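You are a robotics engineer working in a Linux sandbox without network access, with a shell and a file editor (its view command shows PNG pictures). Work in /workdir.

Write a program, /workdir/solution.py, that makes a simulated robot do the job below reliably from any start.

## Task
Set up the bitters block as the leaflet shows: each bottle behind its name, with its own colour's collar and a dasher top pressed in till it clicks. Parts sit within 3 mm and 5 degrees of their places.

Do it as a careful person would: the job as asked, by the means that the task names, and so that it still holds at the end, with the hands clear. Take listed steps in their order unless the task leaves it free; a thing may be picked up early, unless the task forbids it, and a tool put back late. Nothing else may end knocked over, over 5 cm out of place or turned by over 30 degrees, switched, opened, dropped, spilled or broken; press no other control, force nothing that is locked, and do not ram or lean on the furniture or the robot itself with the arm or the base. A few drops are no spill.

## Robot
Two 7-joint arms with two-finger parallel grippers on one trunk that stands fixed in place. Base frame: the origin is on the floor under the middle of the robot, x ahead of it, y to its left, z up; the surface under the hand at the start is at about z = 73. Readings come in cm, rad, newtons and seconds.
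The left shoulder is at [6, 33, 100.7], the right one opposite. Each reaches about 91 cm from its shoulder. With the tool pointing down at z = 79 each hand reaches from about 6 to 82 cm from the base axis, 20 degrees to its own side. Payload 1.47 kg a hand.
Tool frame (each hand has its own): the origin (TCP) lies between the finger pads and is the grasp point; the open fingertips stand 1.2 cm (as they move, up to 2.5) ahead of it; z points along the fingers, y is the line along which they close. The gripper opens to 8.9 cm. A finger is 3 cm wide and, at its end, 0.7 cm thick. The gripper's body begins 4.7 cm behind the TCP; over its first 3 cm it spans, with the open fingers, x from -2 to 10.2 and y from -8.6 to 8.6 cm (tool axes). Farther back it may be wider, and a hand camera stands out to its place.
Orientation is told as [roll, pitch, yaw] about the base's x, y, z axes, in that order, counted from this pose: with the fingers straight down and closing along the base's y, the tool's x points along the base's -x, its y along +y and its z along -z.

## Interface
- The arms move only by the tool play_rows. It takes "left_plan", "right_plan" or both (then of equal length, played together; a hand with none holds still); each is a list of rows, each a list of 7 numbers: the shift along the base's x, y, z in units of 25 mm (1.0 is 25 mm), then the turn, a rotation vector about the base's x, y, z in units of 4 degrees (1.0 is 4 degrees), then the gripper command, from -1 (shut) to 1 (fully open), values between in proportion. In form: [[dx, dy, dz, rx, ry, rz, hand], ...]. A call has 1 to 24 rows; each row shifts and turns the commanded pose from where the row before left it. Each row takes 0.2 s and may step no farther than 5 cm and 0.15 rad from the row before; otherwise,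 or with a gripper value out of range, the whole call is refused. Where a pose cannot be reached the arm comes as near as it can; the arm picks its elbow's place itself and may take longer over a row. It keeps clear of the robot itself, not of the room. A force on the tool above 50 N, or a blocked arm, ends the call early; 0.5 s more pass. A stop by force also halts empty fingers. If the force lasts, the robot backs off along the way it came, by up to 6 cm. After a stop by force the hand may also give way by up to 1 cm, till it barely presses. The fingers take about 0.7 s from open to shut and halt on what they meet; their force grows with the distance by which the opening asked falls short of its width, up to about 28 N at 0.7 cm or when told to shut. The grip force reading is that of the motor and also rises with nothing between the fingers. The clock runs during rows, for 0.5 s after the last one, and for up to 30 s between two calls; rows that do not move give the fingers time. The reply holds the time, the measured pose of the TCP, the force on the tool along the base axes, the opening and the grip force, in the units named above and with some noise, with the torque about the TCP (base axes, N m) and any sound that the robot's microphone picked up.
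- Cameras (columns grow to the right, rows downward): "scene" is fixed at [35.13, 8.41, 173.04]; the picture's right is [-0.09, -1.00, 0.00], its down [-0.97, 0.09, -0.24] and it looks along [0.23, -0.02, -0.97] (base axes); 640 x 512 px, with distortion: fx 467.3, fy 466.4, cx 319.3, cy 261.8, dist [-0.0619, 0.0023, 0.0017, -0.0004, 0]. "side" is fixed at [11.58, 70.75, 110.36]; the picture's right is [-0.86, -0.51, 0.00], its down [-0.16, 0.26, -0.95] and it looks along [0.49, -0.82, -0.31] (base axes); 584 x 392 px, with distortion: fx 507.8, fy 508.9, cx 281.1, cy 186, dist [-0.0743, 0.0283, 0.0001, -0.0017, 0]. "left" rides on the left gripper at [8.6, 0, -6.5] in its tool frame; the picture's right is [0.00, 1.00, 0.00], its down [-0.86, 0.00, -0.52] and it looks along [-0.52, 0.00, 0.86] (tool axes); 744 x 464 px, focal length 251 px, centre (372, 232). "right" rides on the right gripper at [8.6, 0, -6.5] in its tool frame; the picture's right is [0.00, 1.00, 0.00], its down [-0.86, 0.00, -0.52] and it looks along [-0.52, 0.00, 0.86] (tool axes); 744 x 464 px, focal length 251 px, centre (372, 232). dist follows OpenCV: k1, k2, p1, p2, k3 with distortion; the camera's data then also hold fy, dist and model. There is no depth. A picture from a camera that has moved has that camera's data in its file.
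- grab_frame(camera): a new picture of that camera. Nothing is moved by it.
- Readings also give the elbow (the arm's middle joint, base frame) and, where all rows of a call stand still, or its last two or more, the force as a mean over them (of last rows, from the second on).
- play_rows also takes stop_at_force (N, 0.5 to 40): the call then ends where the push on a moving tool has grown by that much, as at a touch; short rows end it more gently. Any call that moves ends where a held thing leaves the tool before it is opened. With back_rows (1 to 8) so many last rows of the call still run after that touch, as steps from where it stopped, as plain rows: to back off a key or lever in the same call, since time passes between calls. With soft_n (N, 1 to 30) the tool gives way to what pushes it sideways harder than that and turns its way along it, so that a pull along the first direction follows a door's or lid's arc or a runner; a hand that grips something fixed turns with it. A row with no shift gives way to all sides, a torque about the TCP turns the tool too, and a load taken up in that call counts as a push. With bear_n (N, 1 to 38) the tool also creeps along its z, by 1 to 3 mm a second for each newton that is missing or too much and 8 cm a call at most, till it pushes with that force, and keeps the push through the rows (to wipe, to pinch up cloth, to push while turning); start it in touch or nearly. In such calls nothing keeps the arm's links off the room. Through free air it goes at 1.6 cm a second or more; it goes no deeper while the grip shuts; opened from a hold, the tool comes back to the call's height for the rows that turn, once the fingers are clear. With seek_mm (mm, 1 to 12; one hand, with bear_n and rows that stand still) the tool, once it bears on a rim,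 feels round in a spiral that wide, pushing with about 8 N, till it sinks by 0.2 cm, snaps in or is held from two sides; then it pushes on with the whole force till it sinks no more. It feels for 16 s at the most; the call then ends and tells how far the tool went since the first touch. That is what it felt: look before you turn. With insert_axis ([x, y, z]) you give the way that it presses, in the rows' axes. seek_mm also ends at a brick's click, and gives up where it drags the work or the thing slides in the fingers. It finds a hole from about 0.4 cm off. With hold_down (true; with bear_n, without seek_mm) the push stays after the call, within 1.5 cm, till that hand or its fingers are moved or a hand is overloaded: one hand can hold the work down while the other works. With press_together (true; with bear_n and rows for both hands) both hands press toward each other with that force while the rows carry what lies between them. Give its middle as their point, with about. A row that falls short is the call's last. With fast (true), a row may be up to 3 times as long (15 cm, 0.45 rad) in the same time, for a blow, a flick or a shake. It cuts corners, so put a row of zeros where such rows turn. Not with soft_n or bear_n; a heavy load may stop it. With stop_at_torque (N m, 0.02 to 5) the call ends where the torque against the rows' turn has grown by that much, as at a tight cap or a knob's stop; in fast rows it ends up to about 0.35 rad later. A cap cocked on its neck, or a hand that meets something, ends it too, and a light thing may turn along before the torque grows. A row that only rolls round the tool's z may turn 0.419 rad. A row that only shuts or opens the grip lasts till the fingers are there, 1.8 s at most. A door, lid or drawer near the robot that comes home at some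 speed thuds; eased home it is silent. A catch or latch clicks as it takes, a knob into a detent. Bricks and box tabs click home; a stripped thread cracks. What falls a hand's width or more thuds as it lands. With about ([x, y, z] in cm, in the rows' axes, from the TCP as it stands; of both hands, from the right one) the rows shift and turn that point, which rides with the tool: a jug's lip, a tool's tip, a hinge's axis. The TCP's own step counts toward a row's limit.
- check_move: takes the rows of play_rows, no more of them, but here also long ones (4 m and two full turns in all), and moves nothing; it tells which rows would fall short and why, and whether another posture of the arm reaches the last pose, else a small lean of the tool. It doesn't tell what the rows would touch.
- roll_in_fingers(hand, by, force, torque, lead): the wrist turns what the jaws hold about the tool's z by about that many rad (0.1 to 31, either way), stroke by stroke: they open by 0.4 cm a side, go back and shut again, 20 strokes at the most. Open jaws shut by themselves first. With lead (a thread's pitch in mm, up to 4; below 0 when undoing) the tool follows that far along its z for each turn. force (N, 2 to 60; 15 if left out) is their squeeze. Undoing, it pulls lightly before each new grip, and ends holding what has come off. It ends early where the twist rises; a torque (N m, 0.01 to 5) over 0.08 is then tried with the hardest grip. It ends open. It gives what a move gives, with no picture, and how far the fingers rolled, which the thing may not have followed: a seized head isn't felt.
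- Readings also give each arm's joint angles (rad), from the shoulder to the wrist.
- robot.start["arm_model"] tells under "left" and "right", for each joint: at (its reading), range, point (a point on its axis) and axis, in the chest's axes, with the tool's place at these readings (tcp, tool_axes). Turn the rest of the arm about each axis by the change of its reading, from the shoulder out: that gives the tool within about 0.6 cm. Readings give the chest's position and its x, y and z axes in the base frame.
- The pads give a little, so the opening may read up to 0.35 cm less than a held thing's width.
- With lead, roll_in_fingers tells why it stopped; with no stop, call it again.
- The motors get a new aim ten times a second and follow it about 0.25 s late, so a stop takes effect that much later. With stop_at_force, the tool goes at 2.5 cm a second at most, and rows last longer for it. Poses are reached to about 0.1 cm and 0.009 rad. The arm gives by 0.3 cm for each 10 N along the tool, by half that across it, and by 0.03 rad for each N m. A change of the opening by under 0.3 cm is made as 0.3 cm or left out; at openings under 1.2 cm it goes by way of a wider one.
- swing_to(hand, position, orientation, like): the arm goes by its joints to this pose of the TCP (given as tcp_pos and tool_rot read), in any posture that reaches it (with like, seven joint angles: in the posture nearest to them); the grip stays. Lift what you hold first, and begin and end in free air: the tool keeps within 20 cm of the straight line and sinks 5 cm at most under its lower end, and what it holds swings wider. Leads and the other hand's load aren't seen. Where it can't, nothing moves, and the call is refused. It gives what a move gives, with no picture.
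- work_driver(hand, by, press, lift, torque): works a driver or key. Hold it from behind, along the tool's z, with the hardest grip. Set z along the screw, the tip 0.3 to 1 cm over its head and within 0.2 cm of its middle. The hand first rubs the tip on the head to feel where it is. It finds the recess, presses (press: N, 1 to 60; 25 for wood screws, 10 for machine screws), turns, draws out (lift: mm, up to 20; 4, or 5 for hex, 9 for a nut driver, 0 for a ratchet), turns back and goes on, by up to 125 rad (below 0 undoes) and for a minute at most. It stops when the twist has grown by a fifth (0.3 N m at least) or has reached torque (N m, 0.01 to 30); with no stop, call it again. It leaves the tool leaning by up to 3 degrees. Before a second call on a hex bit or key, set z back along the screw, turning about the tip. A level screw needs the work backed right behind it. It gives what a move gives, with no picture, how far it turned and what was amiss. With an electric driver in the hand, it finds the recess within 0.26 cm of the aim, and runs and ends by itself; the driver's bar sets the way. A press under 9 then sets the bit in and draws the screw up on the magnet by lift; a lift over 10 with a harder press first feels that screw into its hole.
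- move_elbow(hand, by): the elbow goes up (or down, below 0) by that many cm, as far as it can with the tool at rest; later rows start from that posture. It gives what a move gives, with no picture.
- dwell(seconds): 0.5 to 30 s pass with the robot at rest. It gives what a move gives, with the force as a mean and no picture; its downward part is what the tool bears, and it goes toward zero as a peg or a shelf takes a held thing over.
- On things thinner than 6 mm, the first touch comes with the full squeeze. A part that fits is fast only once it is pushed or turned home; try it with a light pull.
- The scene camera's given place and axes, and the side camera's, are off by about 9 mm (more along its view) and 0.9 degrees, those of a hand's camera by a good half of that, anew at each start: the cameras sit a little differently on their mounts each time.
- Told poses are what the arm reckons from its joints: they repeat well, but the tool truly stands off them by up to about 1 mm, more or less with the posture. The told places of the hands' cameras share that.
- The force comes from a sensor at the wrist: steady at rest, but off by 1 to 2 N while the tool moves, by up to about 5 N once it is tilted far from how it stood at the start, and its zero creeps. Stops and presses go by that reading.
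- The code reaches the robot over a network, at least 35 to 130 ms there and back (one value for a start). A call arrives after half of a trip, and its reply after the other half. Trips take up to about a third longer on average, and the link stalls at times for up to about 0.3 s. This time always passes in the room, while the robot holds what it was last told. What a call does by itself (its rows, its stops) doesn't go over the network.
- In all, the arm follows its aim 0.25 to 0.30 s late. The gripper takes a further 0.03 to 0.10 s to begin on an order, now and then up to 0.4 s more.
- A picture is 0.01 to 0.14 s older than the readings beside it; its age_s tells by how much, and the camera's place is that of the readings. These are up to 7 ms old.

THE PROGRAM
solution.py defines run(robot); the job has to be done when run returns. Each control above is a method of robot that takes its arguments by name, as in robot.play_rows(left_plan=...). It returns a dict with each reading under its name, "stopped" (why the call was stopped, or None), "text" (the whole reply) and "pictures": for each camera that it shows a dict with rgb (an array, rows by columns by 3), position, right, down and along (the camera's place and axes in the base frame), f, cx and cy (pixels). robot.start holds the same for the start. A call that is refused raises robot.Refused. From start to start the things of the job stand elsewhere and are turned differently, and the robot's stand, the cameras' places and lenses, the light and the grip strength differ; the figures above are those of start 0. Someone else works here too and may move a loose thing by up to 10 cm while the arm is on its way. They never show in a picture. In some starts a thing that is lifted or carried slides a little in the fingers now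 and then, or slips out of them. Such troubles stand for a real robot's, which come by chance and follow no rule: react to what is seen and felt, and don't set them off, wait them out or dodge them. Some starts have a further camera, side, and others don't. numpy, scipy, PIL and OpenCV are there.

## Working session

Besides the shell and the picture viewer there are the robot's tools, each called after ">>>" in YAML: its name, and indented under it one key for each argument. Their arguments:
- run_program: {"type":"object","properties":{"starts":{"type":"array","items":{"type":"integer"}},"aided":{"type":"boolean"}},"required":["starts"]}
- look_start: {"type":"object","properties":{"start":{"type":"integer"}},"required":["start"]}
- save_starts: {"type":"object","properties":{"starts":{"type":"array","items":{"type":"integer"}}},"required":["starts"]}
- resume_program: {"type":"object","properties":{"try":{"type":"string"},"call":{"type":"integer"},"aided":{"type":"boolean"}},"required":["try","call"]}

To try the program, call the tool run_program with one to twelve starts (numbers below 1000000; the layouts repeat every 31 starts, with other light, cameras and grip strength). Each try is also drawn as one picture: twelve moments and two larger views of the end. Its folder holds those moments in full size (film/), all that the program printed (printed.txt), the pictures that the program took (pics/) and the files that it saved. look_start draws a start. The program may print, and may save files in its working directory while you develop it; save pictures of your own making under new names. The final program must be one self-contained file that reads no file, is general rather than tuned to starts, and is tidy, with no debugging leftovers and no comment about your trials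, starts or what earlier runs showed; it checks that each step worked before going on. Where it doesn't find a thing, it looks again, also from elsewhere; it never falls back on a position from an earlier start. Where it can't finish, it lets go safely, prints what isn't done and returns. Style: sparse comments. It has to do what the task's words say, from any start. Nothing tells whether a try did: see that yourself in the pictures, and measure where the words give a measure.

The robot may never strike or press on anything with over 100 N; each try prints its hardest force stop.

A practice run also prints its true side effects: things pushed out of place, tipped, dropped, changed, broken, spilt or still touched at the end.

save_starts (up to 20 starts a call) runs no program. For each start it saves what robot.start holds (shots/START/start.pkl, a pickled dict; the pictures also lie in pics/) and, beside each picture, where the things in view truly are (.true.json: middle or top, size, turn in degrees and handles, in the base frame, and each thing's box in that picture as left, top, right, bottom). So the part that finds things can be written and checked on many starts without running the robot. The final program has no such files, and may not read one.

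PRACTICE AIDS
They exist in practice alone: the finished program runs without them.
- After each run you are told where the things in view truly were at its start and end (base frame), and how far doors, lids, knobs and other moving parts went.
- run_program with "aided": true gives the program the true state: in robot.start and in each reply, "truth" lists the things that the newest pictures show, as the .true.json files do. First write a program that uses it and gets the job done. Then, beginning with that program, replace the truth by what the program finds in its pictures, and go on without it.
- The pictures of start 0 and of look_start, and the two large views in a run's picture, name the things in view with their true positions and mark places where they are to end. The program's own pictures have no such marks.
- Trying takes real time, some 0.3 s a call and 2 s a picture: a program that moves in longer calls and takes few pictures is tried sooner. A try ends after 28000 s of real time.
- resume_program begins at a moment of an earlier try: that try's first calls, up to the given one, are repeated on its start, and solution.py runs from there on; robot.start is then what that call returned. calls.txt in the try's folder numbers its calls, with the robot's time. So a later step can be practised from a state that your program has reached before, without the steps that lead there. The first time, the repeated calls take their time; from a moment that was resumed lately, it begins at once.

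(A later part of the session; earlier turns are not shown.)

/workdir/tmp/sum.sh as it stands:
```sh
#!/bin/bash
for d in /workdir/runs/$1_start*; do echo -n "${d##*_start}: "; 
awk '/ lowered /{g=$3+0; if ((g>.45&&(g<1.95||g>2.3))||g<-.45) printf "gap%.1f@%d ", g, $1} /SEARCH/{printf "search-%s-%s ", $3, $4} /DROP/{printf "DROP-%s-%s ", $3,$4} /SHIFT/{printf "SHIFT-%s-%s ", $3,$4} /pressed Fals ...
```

>>> run_program:
  starts: [100,101,104,109,111,107,112,113,114,115,116,117]

```text
start 100: the program ran to its end; ended at 721 s after 442 calls; force stops 0; side effects: none; picture: runs/019_start100/film.png
truly, at the start (base frame, cm): bitters block middle [64.3, -5.2, 75.0], turned -66.0 degrees; red dasher bottle middle [57.3, -27.2, 78.7], turned -80.0 degrees; red collar middle [44.0, -4.6, 73.6], turned -81.0 degrees; orange dasher bottle middle [69.6, 20.5, 78.7], turned -60.0 degrees; orange collar middle [38.2, 5.7, 73.6], turned -24.0 degrees; green dasher bottle middle [61.5, 20.5, 78.7], turned -14.0 degrees; green collar middle [50.7, 4.7, 73.6], turned -86.0 degrees; blue dasher bottle middle [72.2, -29.9, 78.7], turned -39.0 degrees; blue collar middle [45.3, 9.6, 73.6], turned -126.0 degrees; dasher top middle [49.7, -12.2, 75.7], turned -91.0 degrees; dasher top middle [49.6, -17.0, 75.7], turned -91.0 degrees; dasher top middle [49.5, -21.8, 75.7], turned -91.0 degrees; dasher top middle [49.5, -26.6, 75.7], turned -91.0 degrees; dasher drying rack middle [49.6, -19.4, 74.0], turned -91.0 degrees; tree arm middle [51.7, -43.4, 73.8], turned -88.0 degrees; tree arm middle [60.1, -43.3, 73.8], turned -93.0 degrees
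truly, at the end (base frame, cm): bitters block middle [64.3, -5.2, 75.0], turned -66.0 degrees; red dasher bottle middle [59.7, 4.9, 80.1], turned 19.0 degrees; red collar middle [59.7, 4.9, 83.6], turned 4.0 degrees; orange dasher bottle middle [62.8, -1.8, 80.1], turned -58.0 degrees; orange collar middle [62.8, -1.8, 83.6], turned 27.0 degrees; green dasher bottle middle [65.8, -8.5, 80.1], turned -74.0 degrees; green collar middle [65.8, -8.5, 83.6], turned -131.0 degrees; blue dasher bottle middle [68.9, -15.3, 80.1], turned -25.0 degrees; blue collar middle [68.9, -15.2, 83.6], turned 126.0 degrees; dasher top middle [59.7, 4.9, 86.5], turned -151.0 degrees; dasher top middle [62.8, -1.8, 86.5], turned -123.0 degrees; dasher top middle [65.8, -8.5, 86.5], turned -45.0 degrees; dasher top middle [68.9, -15.3, 86.5], turned -109.0 degrees; tree arm middle [51.7, -43.4, 73.8], turned -88.0 degrees; tree arm middle [60.1, -43.3, 73.8], turned -93.0 degrees; tree arm middle [51.4, -59.2, 73.8], turned -91.0 degrees
Trouble: the orange bottle did not go in.
Trouble: the orange bottle did not go in.
Trouble: the orange bottle did not go in.
Trouble: the orange collar is not in the fingers.
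The bitters block is set up.

start 101: the program ran to its end; ended at 470 s after 267 calls; force stops 0; side effects: none; picture: runs/019_start101/film.png
truly, at the start (base frame, cm): bitters block middle [71.5, -5.7, 75.0], turned -69.0 degrees; red dasher bottle middle [63.8, -30.6, 78.7], turned 131.0 degrees; red collar middle [50.6, 4.7, 73.6], turned -108.0 degrees; orange dasher bottle middle [74.8, 20.2, 78.7], turned -33.0 degrees; orange collar middle [54.5, 18.4, 73.6], turned -141.0 degrees; green dasher bottle middle [62.9, 15.3, 78.7], turned -45.0 degrees; green collar middle [51.6, -0.8, 73.6], turned -72.0 degrees; blue dasher bottle middle [75.8, -30.6, 78.7], turned 11.0 degrees; blue collar middle [48.9, 10.3, 73.6], turned -92.0 degrees; dasher top middle [52.1, -9.7, 75.7], turned -116.0 degrees; dasher top middle [50.0, -14.0, 75.7], turned -116.0 degrees; dasher top middle [47.9, -18.3, 75.7], turned -116.0 degrees; dasher top middle [45.7, -22.6, 75.7], turned -116.0 degrees; dasher drying rack middle [48.9, -16.2, 74.0], turned -116.0 degrees; tree arm middle [56.7, -43.3, 73.8], turned -88.0 degrees; tree arm middle [65.1, -43.3, 73.8], turned -93.0 degrees
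truly, at the end (base frame, cm): bitters block middle [71.5, -5.7, 75.0], turned -69.0 degrees; red dasher bottle middle [67.6, 4.7, 80.1], turned 116.0 degrees; red collar middle [67.6, 4.8, 83.6], turned -168.0 degrees; orange dasher bottle middle [70.3, -2.2, 80.1], turned -47.0 degrees; orange collar middle [70.2, -2.2, 83.6], turned 174.0 degrees; green dasher bottle middle [72.8, -9.1, 80.1], turned -60.0 degrees; green collar middle [72.8, -9.1, 83.6], turned -146.0 degrees; blue dasher bottle middle [75.5, -16.1, 80.1], turned 26.0 degrees; blue collar middle [75.6, -16.1, 83.6], turned -167.0 degrees; dasher top middle [67.6, 4.7, 86.5], turned -178.0 degrees; dasher top middle [70.3, -2.2, 86.5], turned -176.0 degrees; dasher top middle [72.8, -9.1, 86.5], turned 168.0 degrees; dasher top middle [75.5, -16.1, 86.5], turned -177.0 degrees; tree arm middle [56.7, -43.3, 73.8], turned -88.0 degrees; tree arm middle [65.1, -43.3, 73.8], turned -93.0 degrees; tree arm middle [56.4, -59.2, 73.8], turned -91.0 degrees
The bitters block is set up.

start 104: the program ran to its end; ended at 448 s after 268 calls; force stops 0; side effects: none; picture: runs/019_start104/film.png
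truly, at the start (base frame, cm): bitters block middle [63.3, -3.2, 75.0], turned -90.0 degrees; red dasher bottle middle [58.9, -24.0, 78.7], turned -86.0 degrees; red collar middle [46.0, 8.8, 73.6], turned -96.0 degrees; orange dasher bottle middle [73.0, 21.0, 78.7], turned -77.0 degrees; orange collar middle [49.1, 24.2, 73.6], turned -68.0 degrees; green dasher bottle middle [63.6, 23.3, 78.7], turned -44.0 degrees; green collar middle [55.4, 6.7, 73.6], turned -88.0 degrees; blue dasher bottle middle [66.3, -27.8, 78.7], turned -15.0 degrees; blue collar middle [57.0, 16.3, 73.6], turned -114.0 degrees; dasher top middle [50.7, -7.1, 75.7], turned -109.0 degrees; dasher top middle [49.1, -11.7, 75.7], turned -109.0 degrees; dasher top middle [47.5, -16.2, 75.7], turned -109.0 degrees; dasher top middle [46.0, -20.7, 75.7], turned -109.0 degrees; dasher drying rack middle [48.3, -13.9, 74.0], turned -109.0 degrees; tree arm middle [51.7, -38.4, 73.8], turned -88.0 degrees; tree arm middle [60.1, -38.3, 73.8], turned -93.0 degrees
truly, at the end (base frame, cm): bitters block middle [63.3, -3.2, 75.0], turned -90.0 degrees; red dasher bottle middle [63.4, 8.0, 80.1], turned -26.0 degrees; red collar middle [63.4, 8.0, 83.6], turned -177.0 degrees; orange dasher bottle middle [63.3, 0.6, 80.1], turned -120.0 degrees; orange collar middle [63.3, 0.6, 83.6], turned -51.0 degrees; green dasher bottle middle [63.3, -6.8, 80.1], turned -28.0 degrees; green collar middle [63.3, -6.9, 83.6], turned -88.0 degrees; blue dasher bottle middle [63.3, -14.3, 80.1], turned -1.0 degrees; blue collar middle [63.3, -14.3, 83.6], turned -53.0 degrees; dasher top middle [63.4, 8.0, 86.5], turned -169.0 degrees; dasher top middle [63.3, 0.6, 86.5], turned -168.0 degrees; dasher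 top middle [63.3, -6.8, 86.5], turned 177.0 degrees; dasher top middle [63.3, -14.3, 86.5], turned -52.0 degrees; tree arm middle [51.7, -38.4, 73.8], turned -88.0 degrees; tree arm middle [60.1, -38.3, 73.8], turned -93.0 degrees; tree arm middle [51.4, -54.2, 73.8], turned -91.0 degrees
The bitters block is set up.

start 109: the program ran to its end; ended at 486 s after 279 calls; force stops 0; side effects: none; picture: runs/019_start109/film.png
truly, at the start (base frame, cm): bitters block middle [62.8, -7.2, 75.0], turned -81.0 degrees; red dasher bottle middle [60.7, -32.0, 78.7], turned -98.0 degrees; red collar middle [46.2, 3.3, 73.6], turned -100.0 degrees; orange dasher bottle middle [66.5, 17.2, 78.7], turned -92.0 degrees; orange collar middle [50.1, 16.2, 73.6], turned -15.0 degrees; green dasher bottle middle [59.1, 15.4, 78.7], turned -10.0 degrees; green collar middle [52.6, 3.7, 73.6], turned -105.0 degrees; blue dasher bottle middle [68.0, -28.5, 78.7], turned -15.0 degrees; blue collar middle [52.4, -1.8, 73.6], turned -88.0 degrees; dasher top middle [49.4, -11.0, 75.7], turned -84.0 degrees; dasher top middle [50.0, -15.8, 75.7], turned -84.0 degrees; dasher top middle [50.5, -20.6, 75.7], turned -84.0 degrees; dasher top middle [51.1, -25.3, 75.7], turned -84.0 degrees; dasher drying rack middle [50.2, -18.2, 74.0], turned -84.0 degrees; tree arm middle [51.7, -43.4, 73.8], turned -88.0 degrees; tree arm middle [60.1, -43.3, 73.8], turned -93.0 degrees
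truly, at the end (base frame, cm): bitters block middle [62.8, -7.2, 75.0], turned -81.0 degrees; red dasher bottle middle [61.0, 3.8, 80.1], turned -97.0 degrees; red collar middle [61.0, 3.8, 83.6], turned -70.0 degrees; orange dasher bottle middle [62.2, -3.5, 80.1], turned -138.0 degrees; orange collar middle [62.2, -3.4, 83.6], turned -106.0 degrees; green dasher bottle middle [63.4, -10.8, 80.1], turned 21.0 degrees; green collar middle [63.4, -10.8, 83.6], turned -150.0 degrees; blue dasher bottle middle [64.6, -18.1, 80.1], turned 60.0 degrees; blue collar middle [64.7, -18.1, 83.6], turned -149.0 degrees; dasher top middle [61.0, 3.8, 86.5], turned -38.0 degrees; dasher top middle [62.2, -3.5, 86.5], turned -25.0 degrees; dasher top middle [63.4, -10.8, 86.5], turned -53.0 degrees; dasher top middle [64.6, -18.1, 86.5], turned -52.0 degrees; tree arm middle [51.7, -43.4, 73.8], turned -88.0 degrees; tree arm middle [60.1, -43.3, 73.8], turned -93.0 degrees; tree arm middle [51.4, -59.2, 73.8], turned -91.0 degrees
The bitters block is set up.

start 111: the program ran to its end; ended at 520 s after 306 calls; force stops 0; side effects: none; picture: runs/019_start111/film.png
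truly, at the start (base frame, cm): bitters block middle [68.1, 3.4, 75.0], turned -84.0 degrees; red dasher bottle middle [61.7, -19.2, 78.7], turned 99.0 degrees; red collar middle [47.6, 5.8, 73.6], turned -14.0 degrees; orange dasher bottle middle [78.1, 28.2, 78.7], turned -97.0 degrees; orange collar middle [57.2, 27.0, 73.6], turned -73.0 degrees; green dasher bottle middle [64.6, 26.9, 78.7], turned -75.0 degrees; green collar middle [53.1, 11.9, 73.6], turned -111.0 degrees; blue dasher bottle middle [69.3, -19.3, 78.7], turned -15.0 degrees; blue collar middle [47.3, 16.4, 73.6], turned -72.0 degrees; dasher top middle [56.4, -1.5, 74.4], turned -34.0 degrees; dasher top middle [52.0, -8.9, 75.7], turned -122.0 degrees; dasher top middle [49.5, -13.0, 75.7], turned -122.0 degrees; dasher top middle [47.0, -17.1, 75.7], turned -122.0 degrees; dasher drying rack middle [50.8, -11.0, 74.0], turned -122.0 degrees; tree arm middle [56.7, -33.3, 73.8], turned -88.0 degrees
truly, at the end (base frame, cm): bitters block middle [68.1, 3.4, 75.0], turned -84.0 degrees; red dasher bottle middle [66.9, 14.5, 80.1], turned 161.0 degrees; red collar middle [66.9, 14.6, 83.6], turned 48.0 degrees; orange dasher bottle middle [67.7, 7.1, 80.1], turned -114.0 degrees; orange collar middle [67.7, 7.1, 83.6], turned -151.0 degrees; green dasher bottle middle [68.5, -0.3, 80.1], turned -136.0 degrees; green collar middle [68.6, -0.2, 83.6], turned -51.0 degrees; blue dasher bottle middle [69.3, -7.6, 80.1], turned 13.0 degrees; blue collar middle [69.3, -7.6, 83.6], turned -58.0 degrees; dasher top middle [69.3, -7.6, 86.5], turned -78.0 degrees; dasher top middle [66.9, 14.5, 86.5], turned -151.0 degrees; dasher top middle [67.7, 7.1, 86.5], turned -47.0 degrees; dasher top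 middle [68.5, -0.3, 86.5], turned -62.0 degrees; tree arm middle [56.4, -49.2, 73.8], turned -91.0 degrees; tree arm middle [56.7, -33.3, 73.8], turned -88.0 degrees; tree arm middle [65.6, -49.1, 73.8], turned -87.0 degrees
The bitters block is set up.

start 107: the program ran to its end; ended at 504 s after 287 calls; force stops 0; side effects: none; picture: runs/019_start107/film.png
truly, at the start (base frame, cm): bitters block middle [66.9, 4.8, 75.0], turned -79.0 degrees; red dasher bottle middle [62.8, -16.8, 78.7], turned 91.0 degrees; red collar middle [49.9, 14.0, 73.6], turned -175.0 degrees; orange dasher bottle middle [71.7, 26.0, 78.7], turned -78.0 degrees; orange collar middle [52.0, 30.9, 73.6], turned 21.0 degrees; green dasher bottle middle [60.9, 30.7, 78.7], turned -53.0 degrees; green collar middle [55.5, 15.9, 73.6], turned -76.0 degrees; blue dasher bottle middle [72.3, -17.8, 78.7], turned -50.0 degrees; blue collar middle [49.8, 21.8, 73.6], turned -101.0 degrees; dasher top middle [47.7, 5.8, 75.7], turned -96.0 degrees; dasher top middle [47.2, 1.1, 75.7], turned -96.0 degrees; dasher top middle [46.7, -3.7, 75.7], turned -96.0 degrees; dasher top middle [46.2, -8.5, 75.7], turned -96.0 degrees; dasher drying rack middle [46.9, -1.3, 74.0], turned -96.0 degrees; tree arm middle [56.7, -33.3, 73.8], turned -88.0 degrees; tree arm middle [65.1, -33.3, 73.8], turned -93.0 degrees
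truly, at the end (base frame, cm): bitters block middle [66.9, 4.8, 75.0], turned -79.0 degrees; red dasher bottle middle [64.8, 15.8, 80.1], turned 75.0 degrees; red collar middle [64.8, 15.8, 83.6], turned -132.0 degrees; orange dasher bottle middle [66.2, 8.5, 80.1], turned -97.0 degrees; orange collar middle [66.2, 8.5, 83.6], turned 47.0 degrees; green dasher bottle middle [67.6, 1.2, 80.1], turned -30.0 degrees; green collar middle [67.6, 1.2, 83.6], turned -149.0 degrees; blue dasher bottle middle [69.1, -6.0, 80.1], turned -18.0 degrees; blue collar middle [69.1, -6.1, 83.6], turned -79.0 degrees; dasher top middle [64.8, 15.8, 86.5], turned -146.0 degrees; dasher top middle [66.2, 8.5, 86.5], turned -171.0 degrees; dasher top middle [67.6, 1.2, 86.5], turned -156.0 degrees; dasher top middle [69.1, -6.0, 86.5], turned -28.0 degrees; tree arm middle [56.4, -49.2, 73.8], turned -91.0 degrees; tree arm middle [56.7, -33.3, 73.8], turned -88.0 degrees; tree arm middle [65.6, -49.1, 73.8], turned -87.0 degrees
Trouble: the orange collar is not in the fingers.
The bitters block is set up.

start 112: the program ran to its end; ended at 464 s after 267 calls; force stops 0; side effects: none; picture: runs/019_start112/film.png
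truly, at the start (base frame, cm): bitters block middle [62.0, -8.0, 75.0], turned -80.0 degrees; red dasher bottle middle [55.4, -30.8, 78.7], turned -72.0 degrees; red collar middle [49.8, 4.2, 73.6], turned -89.0 degrees; orange dasher bottle middle [68.4, 18.8, 78.7], turned -82.0 degrees; orange collar middle [41.7, 9.7, 73.6], turned -85.0 degrees; green dasher bottle middle [56.9, 18.6, 78.7], turned -44.0 degrees; green collar middle [49.0, -1.7, 73.6], turned -76.0 degrees; blue dasher bottle middle [66.9, -32.4, 78.7], turned -117.0 degrees; blue collar middle [51.2, 10.9, 73.6], turned -60.0 degrees; dasher top middle [45.5, -8.6, 75.7], turned -79.0 degrees; dasher top middle [46.4, -13.4, 75.7], turned -79.0 degrees; dasher top middle [47.3, -18.1, 75.7], turned -79.0 degrees; dasher top middle [48.2, -22.8, 75.7], turned -79.0 degrees; dasher drying rack middle [46.8, -15.7, 74.0], turned -79.0 degrees; tree arm middle [51.7, -43.4, 73.8], turned -88.0 degrees; tree arm middle [60.1, -43.3, 73.8], turned -93.0 degrees
truly, at the end (base frame, cm): bitters block middle [62.0, -8.0, 75.0], turned -80.0 degrees; red dasher bottle middle [60.2, 2.9, 80.1], turned -13.0 degrees; red collar middle [60.2, 2.9, 83.6], turned -74.0 degrees; orange dasher bottle middle [61.5, -4.4, 80.1], turned -143.0 degrees; orange collar middle [61.5, -4.4, 83.6], turned 171.0 degrees; green dasher bottle middle [62.6, -11.7, 80.1], turned -28.0 degrees; green collar middle [62.6, -11.8, 83.6], turned -63.0 degrees; blue dasher bottle middle [63.9, -19.0, 80.1], turned -42.0 degrees; blue collar middle [63.9, -19.0, 83.6], turned -106.0 degrees; dasher top middle [60.2, 2.9, 86.5], turned -139.0 degrees; dasher top middle [61.5, -4.4, 86.5], turned -156.0 degrees; dasher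 top middle [62.6, -11.7, 86.5], turned -34.0 degrees; dasher top middle [63.9, -19.0, 86.5], turned -35.0 degrees; tree arm middle [51.7, -43.4, 73.8], turned -88.0 degrees; tree arm middle [60.1, -43.3, 73.8], turned -93.0 degrees; tree arm middle [51.4, -59.2, 73.8], turned -91.0 degrees
The bitters block is set up.

start 113: the program ran to its end; ended at 477 s after 283 calls; force stops 0; side effects: none; picture: runs/019_start113/film.png
truly, at the start (base frame, cm): bitters block middle [63.1, -4.5, 75.0], turned -75.0 degrees; red dasher bottle middle [60.5, -26.4, 78.7], turned -72.0 degrees; red collar middle [43.6, -1.3, 73.6], turned -74.0 degrees; orange dasher bottle middle [66.5, 17.7, 78.7], turned -91.0 degrees; orange collar middle [49.6, 20.8, 73.6], turned -122.0 degrees; green dasher bottle middle [44.4, 9.9, 78.7], turned 100.0 degrees; green collar middle [49.5, -2.5, 73.6], turned -111.0 degrees; blue dasher bottle middle [67.2, -31.3, 78.7], turned -2.0 degrees; blue collar middle [50.8, 12.3, 73.6], turned -77.0 degrees; dasher top middle [46.4, -12.0, 75.7], turned -89.0 degrees; dasher top middle [46.5, -16.8, 75.7], turned -89.0 degrees; dasher top middle [46.5, -21.6, 75.7], turned -89.0 degrees; dasher top middle [46.6, -26.4, 75.7], turned -89.0 degrees; dasher drying rack middle [46.5, -19.2, 74.0], turned -89.0 degrees; tree arm middle [51.7, -43.4, 73.8], turned -88.0 degrees; tree arm middle [60.1, -43.3, 73.8], turned -93.0 degrees
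truly, at the end (base frame, cm): bitters block middle [63.1, -4.5, 75.0], turned -75.0 degrees; red dasher bottle middle [60.3, 6.3, 80.1], turned -86.0 degrees; red collar middle [60.2, 6.3, 83.6], turned -135.0 degrees; orange dasher bottle middle [62.2, -0.9, 80.1], turned -60.0 degrees; orange collar middle [62.1, -0.8, 83.6], turned -97.0 degrees; green dasher bottle middle [64.0, -8.1, 80.1], turned 51.0 degrees; green collar middle [64.0, -8.1, 83.6], turned -82.0 degrees; blue dasher bottle middle [66.0, -15.2, 80.1], turned 75.0 degrees; blue collar middle [66.0, -15.2, 83.6], turned -25.0 degrees; dasher top middle [60.3, 6.3, 86.5], turned -149.0 degrees; dasher top middle [62.2, -0.9, 86.5], turned -149.0 degrees; dasher top middle [64.0, -8.1, 86.5], turned -32.0 degrees; dasher top middle [66.0, -15.2, 86.5], turned -161.0 degrees; tree arm middle [51.7, -43.4, 73.8], turned -88.0 degrees; tree arm middle [60.1, -43.3, 73.8], turned -93.0 degrees; tree arm middle [51.4, -59.2, 73.8], turned -91.0 degrees
Trouble: the blue top is not in the fingers.
The bitters block is set up.

start 114: the program ran to its end; ended at 448 s after 270 calls; force stops 0; side effects: none; picture: runs/019_start114/film.png
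truly, at the start (base frame, cm): bitters block middle [66.1, 9.6, 75.0], turned -68.0 degrees; red dasher bottle middle [61.2, -17.4, 78.7], turned -124.0 degrees; red collar middle [49.9, 19.1, 73.6], turned -101.0 degrees; orange dasher bottle middle [67.3, 34.3, 78.7], turned -57.0 degrees; orange collar middle [39.2, 27.2, 73.6], turned -53.0 degrees; green dasher bottle middle [58.5, 34.7, 78.7], turned -78.0 degrees; green collar middle [52.5, 2.6, 73.6], turned -72.0 degrees; blue dasher bottle middle [72.8, -14.9, 78.7], turned -48.0 degrees; blue collar middle [43.4, 20.6, 73.6], turned -68.0 degrees; dasher top middle [42.0, 10.7, 75.7], turned -83.0 degrees; dasher top middle [42.6, 5.9, 75.7], turned -83.0 degrees; dasher top middle [43.1, 1.1, 75.7], turned -83.0 degrees; dasher top middle [43.7, -3.6, 75.7], turned -83.0 degrees; dasher drying rack middle [42.8, 3.5, 74.0], turned -83.0 degrees; tree arm middle [51.7, -28.4, 73.8], turned -88.0 degrees; tree arm middle [60.0, -28.4, 73.8], turned -93.0 degrees
truly, at the end (base frame, cm): bitters block middle [66.1, 9.6, 75.0], turned -68.0 degrees; red dasher bottle middle [61.8, 19.9, 80.1], turned -135.0 degrees; red collar middle [61.8, 19.9, 83.6], turned -55.0 degrees; orange dasher bottle middle [64.6, 13.1, 80.1], turned -71.0 degrees; orange collar middle [64.7, 13.1, 83.6], turned -85.0 degrees; green dasher bottle middle [67.5, 6.2, 80.1], turned -153.0 degrees; green collar middle [67.4, 6.2, 83.6], turned -133.0 degrees; blue dasher bottle middle [70.4, -0.6, 80.1], turned -32.0 degrees; blue collar middle [70.3, -0.5, 83.6], turned -52.0 degrees; dasher top middle [61.8, 19.9, 86.5], turned -143.0 degrees; dasher top middle [64.6, 13.1, 86.5], turned -144.0 degrees; dasher top middle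 [67.5, 6.2, 86.5], turned -160.0 degrees; dasher top middle [70.4, -0.6, 86.5], turned -160.0 degrees; tree arm middle [51.4, -44.2, 73.8], turned -91.0 degrees; tree arm middle [60.6, -44.2, 73.8], turned -87.0 degrees; tree arm middle [51.7, -28.4, 73.8], turned -88.0 degrees
The bitters block is set up.

start 115: the program ran to its end; ended at 457 s after 264 calls; force stops 0; side effects: none; picture: runs/019_start115/film.png
truly, at the start (base frame, cm): bitters block middle [71.2, -2.6, 75.0], turned -97.0 degrees; red dasher bottle middle [52.4, -17.8, 78.7], turned 141.0 degrees; red collar middle [52.9, 10.4, 73.6], turned 40.0 degrees; orange dasher bottle middle [73.4, 23.8, 78.7], turned -102.0 degrees; orange collar middle [43.1, 16.8, 73.6], turned -85.0 degrees; green dasher bottle middle [63.9, 22.3, 78.7], turned -50.0 degrees; green collar middle [56.7, -8.5, 73.6], turned -82.0 degrees; blue dasher bottle middle [63.6, -23.5, 78.7], turned 5.0 degrees; blue collar middle [58.2, 12.2, 73.6], turned -83.0 degrees; dasher top middle [48.2, 3.9, 75.7], turned -93.0 degrees; dasher top middle [47.9, -0.9, 75.7], turned -93.0 degrees; dasher top middle [47.6, -5.7, 75.7], turned -93.0 degrees; dasher top middle [47.4, -10.5, 75.7], turned -93.0 degrees; dasher drying rack middle [47.8, -3.3, 74.0], turned -93.0 degrees; tree arm middle [56.7, -38.3, 73.8], turned -88.0 degrees
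truly, at the end (base frame, cm): bitters block middle [71.2, -2.7, 75.0], turned -97.0 degrees; red dasher bottle middle [72.4, 8.3, 80.1], turned 173.0 degrees; red collar middle [72.4, 8.3, 83.6], turned -6.0 degrees; orange dasher bottle middle [71.6, 1.0, 80.1], turned -129.0 degrees; orange collar middle [71.6, 1.1, 83.6], turned -142.0 degrees; green dasher bottle middle [70.8, -6.3, 80.1], turned -110.0 degrees; green collar middle [70.7, -6.3, 83.6], turned -38.0 degrees; blue dasher bottle middle [70.0, -13.7, 80.1], turned -10.0 degrees; blue collar middle [70.1, -13.7, 83.6], turned -127.0 degrees; dasher top middle [72.4, 8.3, 86.5], turned -18.0 degrees; dasher top middle [71.6, 1.0, 86.5], turned -30.0 degrees; dasher top middle [70.8, -6.3, 86.5], turned -36.0 degrees; dasher top middle [70.0, -13.7, 86.5], turned -123.0 degrees; tree arm middle [56.7, -38.3, 73.8], turned -88.0 degrees; tree arm middle [56.4, -54.2, 73.8], turned -91.0 degrees; tree arm middle [65.1, -38.3, 73.8], turned -93.0 degrees
The bitters block is set up.

start 116: the program ran to its end; ended at 492 s after 289 calls; force stops 0; side effects: none; picture: runs/019_start116/film.png
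truly, at the start (base frame, cm): bitters block middle [72.1, 2.1, 75.0], turned -78.0 degrees; red dasher bottle middle [64.8, -21.1, 78.7], turned -127.0 degrees; red collar middle [60.4, 4.6, 73.6], turned -2.0 degrees; orange dasher bottle middle [73.4, 28.6, 78.7], turned -53.0 degrees; orange collar middle [41.9, 19.5, 73.6], turned -59.0 degrees; green dasher bottle middle [63.1, 27.2, 78.7], turned -32.0 degrees; green collar middle [51.4, 7.6, 73.6], turned -120.0 degrees; blue dasher bottle middle [75.7, -22.5, 78.7], turned -26.0 degrees; blue collar middle [55.7, 25.9, 73.6], turned -151.0 degrees; dasher top middle [54.3, -4.1, 75.7], turned -98.0 degrees; dasher top middle [53.5, -8.9, 75.7], turned -98.0 degrees; dasher top middle [52.8, -13.6, 75.7], turned -98.0 degrees; dasher top middle [52.1, -18.4, 75.7], turned -98.0 degrees; dasher drying rack middle [53.2, -11.2, 74.0], turned -98.0 degrees; tree arm middle [56.7, -33.3, 73.8], turned -88.0 degrees; tree arm middle [65.1, -33.3, 73.8], turned -93.0 degrees
truly, at the end (base frame, cm): bitters block middle [72.1, 2.1, 75.0], turned -78.0 degrees; red dasher bottle middle [69.7, 12.9, 80.1], turned -51.0 degrees; red collar middle [69.7, 12.9, 83.6], turned 58.0 degrees; orange dasher bottle middle [71.4, 5.7, 80.1], turned -67.0 degrees; orange collar middle [71.4, 5.8, 83.6], turned -134.0 degrees; green dasher bottle middle [73.0, -1.5, 80.1], turned -108.0 degrees; green collar middle [73.1, -1.5, 83.6], turned -104.0 degrees; blue dasher bottle middle [74.5, -8.8, 80.1], turned -21.0 degrees; blue collar middle [74.5, -8.8, 83.6], turned 147.0 degrees; dasher top middle [69.7, 12.9, 86.5], turned -24.0 degrees; dasher top middle [71.4, 5.7, 86.5], turned -55.0 degrees; dasher top middle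 [73.0, -1.5, 86.5], turned -42.0 degrees; dasher top middle [74.5, -8.8, 86.5], turned -37.0 degrees; tree arm middle [56.4, -49.2, 73.8], turned -91.0 degrees; tree arm middle [56.7, -33.3, 73.8], turned -88.0 degrees; tree arm middle [65.6, -49.1, 73.8], turned -87.0 degrees
The bitters block is set up.

start 117: the program ran to its end; ended at 470 s after 275 calls; force stops 0; side effects: none; picture: runs/019_start117/film.png
truly, at the start (base frame, cm): bitters block middle [66.0, -1.4, 75.0], turned -90.0 degrees; red dasher bottle middle [63.9, -24.4, 78.7], turned -90.0 degrees; red collar middle [49.3, 7.0, 73.6], turned -102.0 degrees; orange dasher bottle middle [72.8, 19.9, 78.7], turned -61.0 degrees; orange collar middle [56.8, 23.5, 73.6], turned -94.0 degrees; green dasher bottle middle [64.1, 25.0, 78.7], turned -68.0 degrees; green collar middle [57.0, 5.9, 73.6], turned 52.0 degrees; blue dasher bottle middle [74.8, -23.9, 78.7], turned -8.0 degrees; blue collar middle [51.2, 13.4, 73.6], turned -121.0 degrees; dasher top middle [54.9, -11.5, 75.7], turned -85.0 degrees; dasher top middle [55.3, -16.3, 75.7], turned -85.0 degrees; dasher top middle [55.7, -21.1, 75.7], turned -85.0 degrees; dasher top middle [56.2, -25.9, 75.7], turned -85.0 degrees; dasher drying rack middle [55.5, -18.7, 74.0], turned -85.0 degrees; tree arm middle [56.7, -38.3, 73.8], turned -88.0 degrees
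truly, at the end (base frame, cm): bitters block middle [66.0, -1.4, 75.0], turned -90.0 degrees; red dasher bottle middle [66.0, 9.7, 80.1], turned -107.0 degrees; red collar middle [66.0, 9.7, 83.6], turned -56.0 degrees; orange dasher bottle middle [66.0, 2.3, 80.1], turned -90.0 degrees; orange collar middle [66.0, 2.3, 83.6], turned -60.0 degrees; green dasher bottle middle [66.1, -5.1, 80.1], turned -54.0 degrees; green collar middle [66.0, -5.1, 83.6], turned 126.0 degrees; blue dasher bottle middle [66.1, -12.4, 80.1], turned 22.0 degrees; blue collar middle [66.2, -12.4, 83.6], turned -166.0 degrees; dasher top middle [66.0, 9.7, 86.5], turned -133.0 degrees; dasher top middle [66.0, 2.3, 86.5], turned -130.0 degrees; dasher top middle [66.1, -5.1, 86.5], turned -132.0 degrees; dasher top middle [66.1, -12.4, 86.5], turned -146.0 degrees; tree arm middle [56.7, -38.3, 73.8], turned -88.0 degrees; tree arm middle [56.4, -54.2, 73.8], turned -91.0 degrees; tree arm middle [65.1, -38.3, 73.8], turned -93.0 degrees
The bitters block is set up.
```

```bash
cd /workdir && ls && cat dev/build.sh && wc -l dev/*.py solution.py && bash tmp/sum.sh 019 | head -80
```

```text
dev
pics
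runs
shots
solution.py
start0
tmp
#!/bin/bash
# build.sh [appendix files...]
cd /workdir; cat dev/p1_vision.py dev/p2_motion.py dev/p3_job.py > dev/sol.py; cat dev/sol.py "$@" > solution.py; python -c "import solution"
    23 dev/drops.py
    30 dev/kin.py
    80 dev/log.py
   519 dev/p1_vision.py
   242 dev/p2_motion.py
   563 dev/p3_job.py
    46 dev/probe.py
    16 dev/probe2.py
    19 dev/shifts.py
  1324 dev/sol.py
   174 dev/vis0.py
  1404 solution.py
  4440 total
100: gap3.0@115 gap2.9@119 gap3.0@123 gap2.9@127 gap2.9@131 gap2.9@134 gap3.0@138 gap3.0@142 gap2.9@147 gap2.9@150 gap2.9@154 gap2.9@158 gap2.9@162 gap2.9@166 gap2.6@175 gap2.5@179 gap2.6@184 gap2.6@188 gap2.5@191 gap2.5@195 gap2.6@200 gap2.6@203 gap2.5@208 gap2.5@211 gap2.5@215 gap2.5@218 gap2.5@223 gap2.5@226 gap2.3@239 gap2.3@242 gap2.4@248 gap2.4@251 gap2.3@263 gap2.3@267 gap2.4@281 gap2.4@284 search-orange-collar gap0.7@470 gap0.7@474 search-orange-collar 715.9
101: 466.3
104: gap2.7@250 446.9
107: search-orange-collar 500.5
109: gap1.3@323 gap1.3@326 gap1.4@371 gap1.4@375 484.2
111: search-blue-top 518.7
112: gap0.5@315 gap0.5@319 461.6
113: search-blue-top 473.6
114: 445.9
115: 451.9
116: pickF pickF gap1.1@337 gap1.1@340 488.1
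117: 468.4
```

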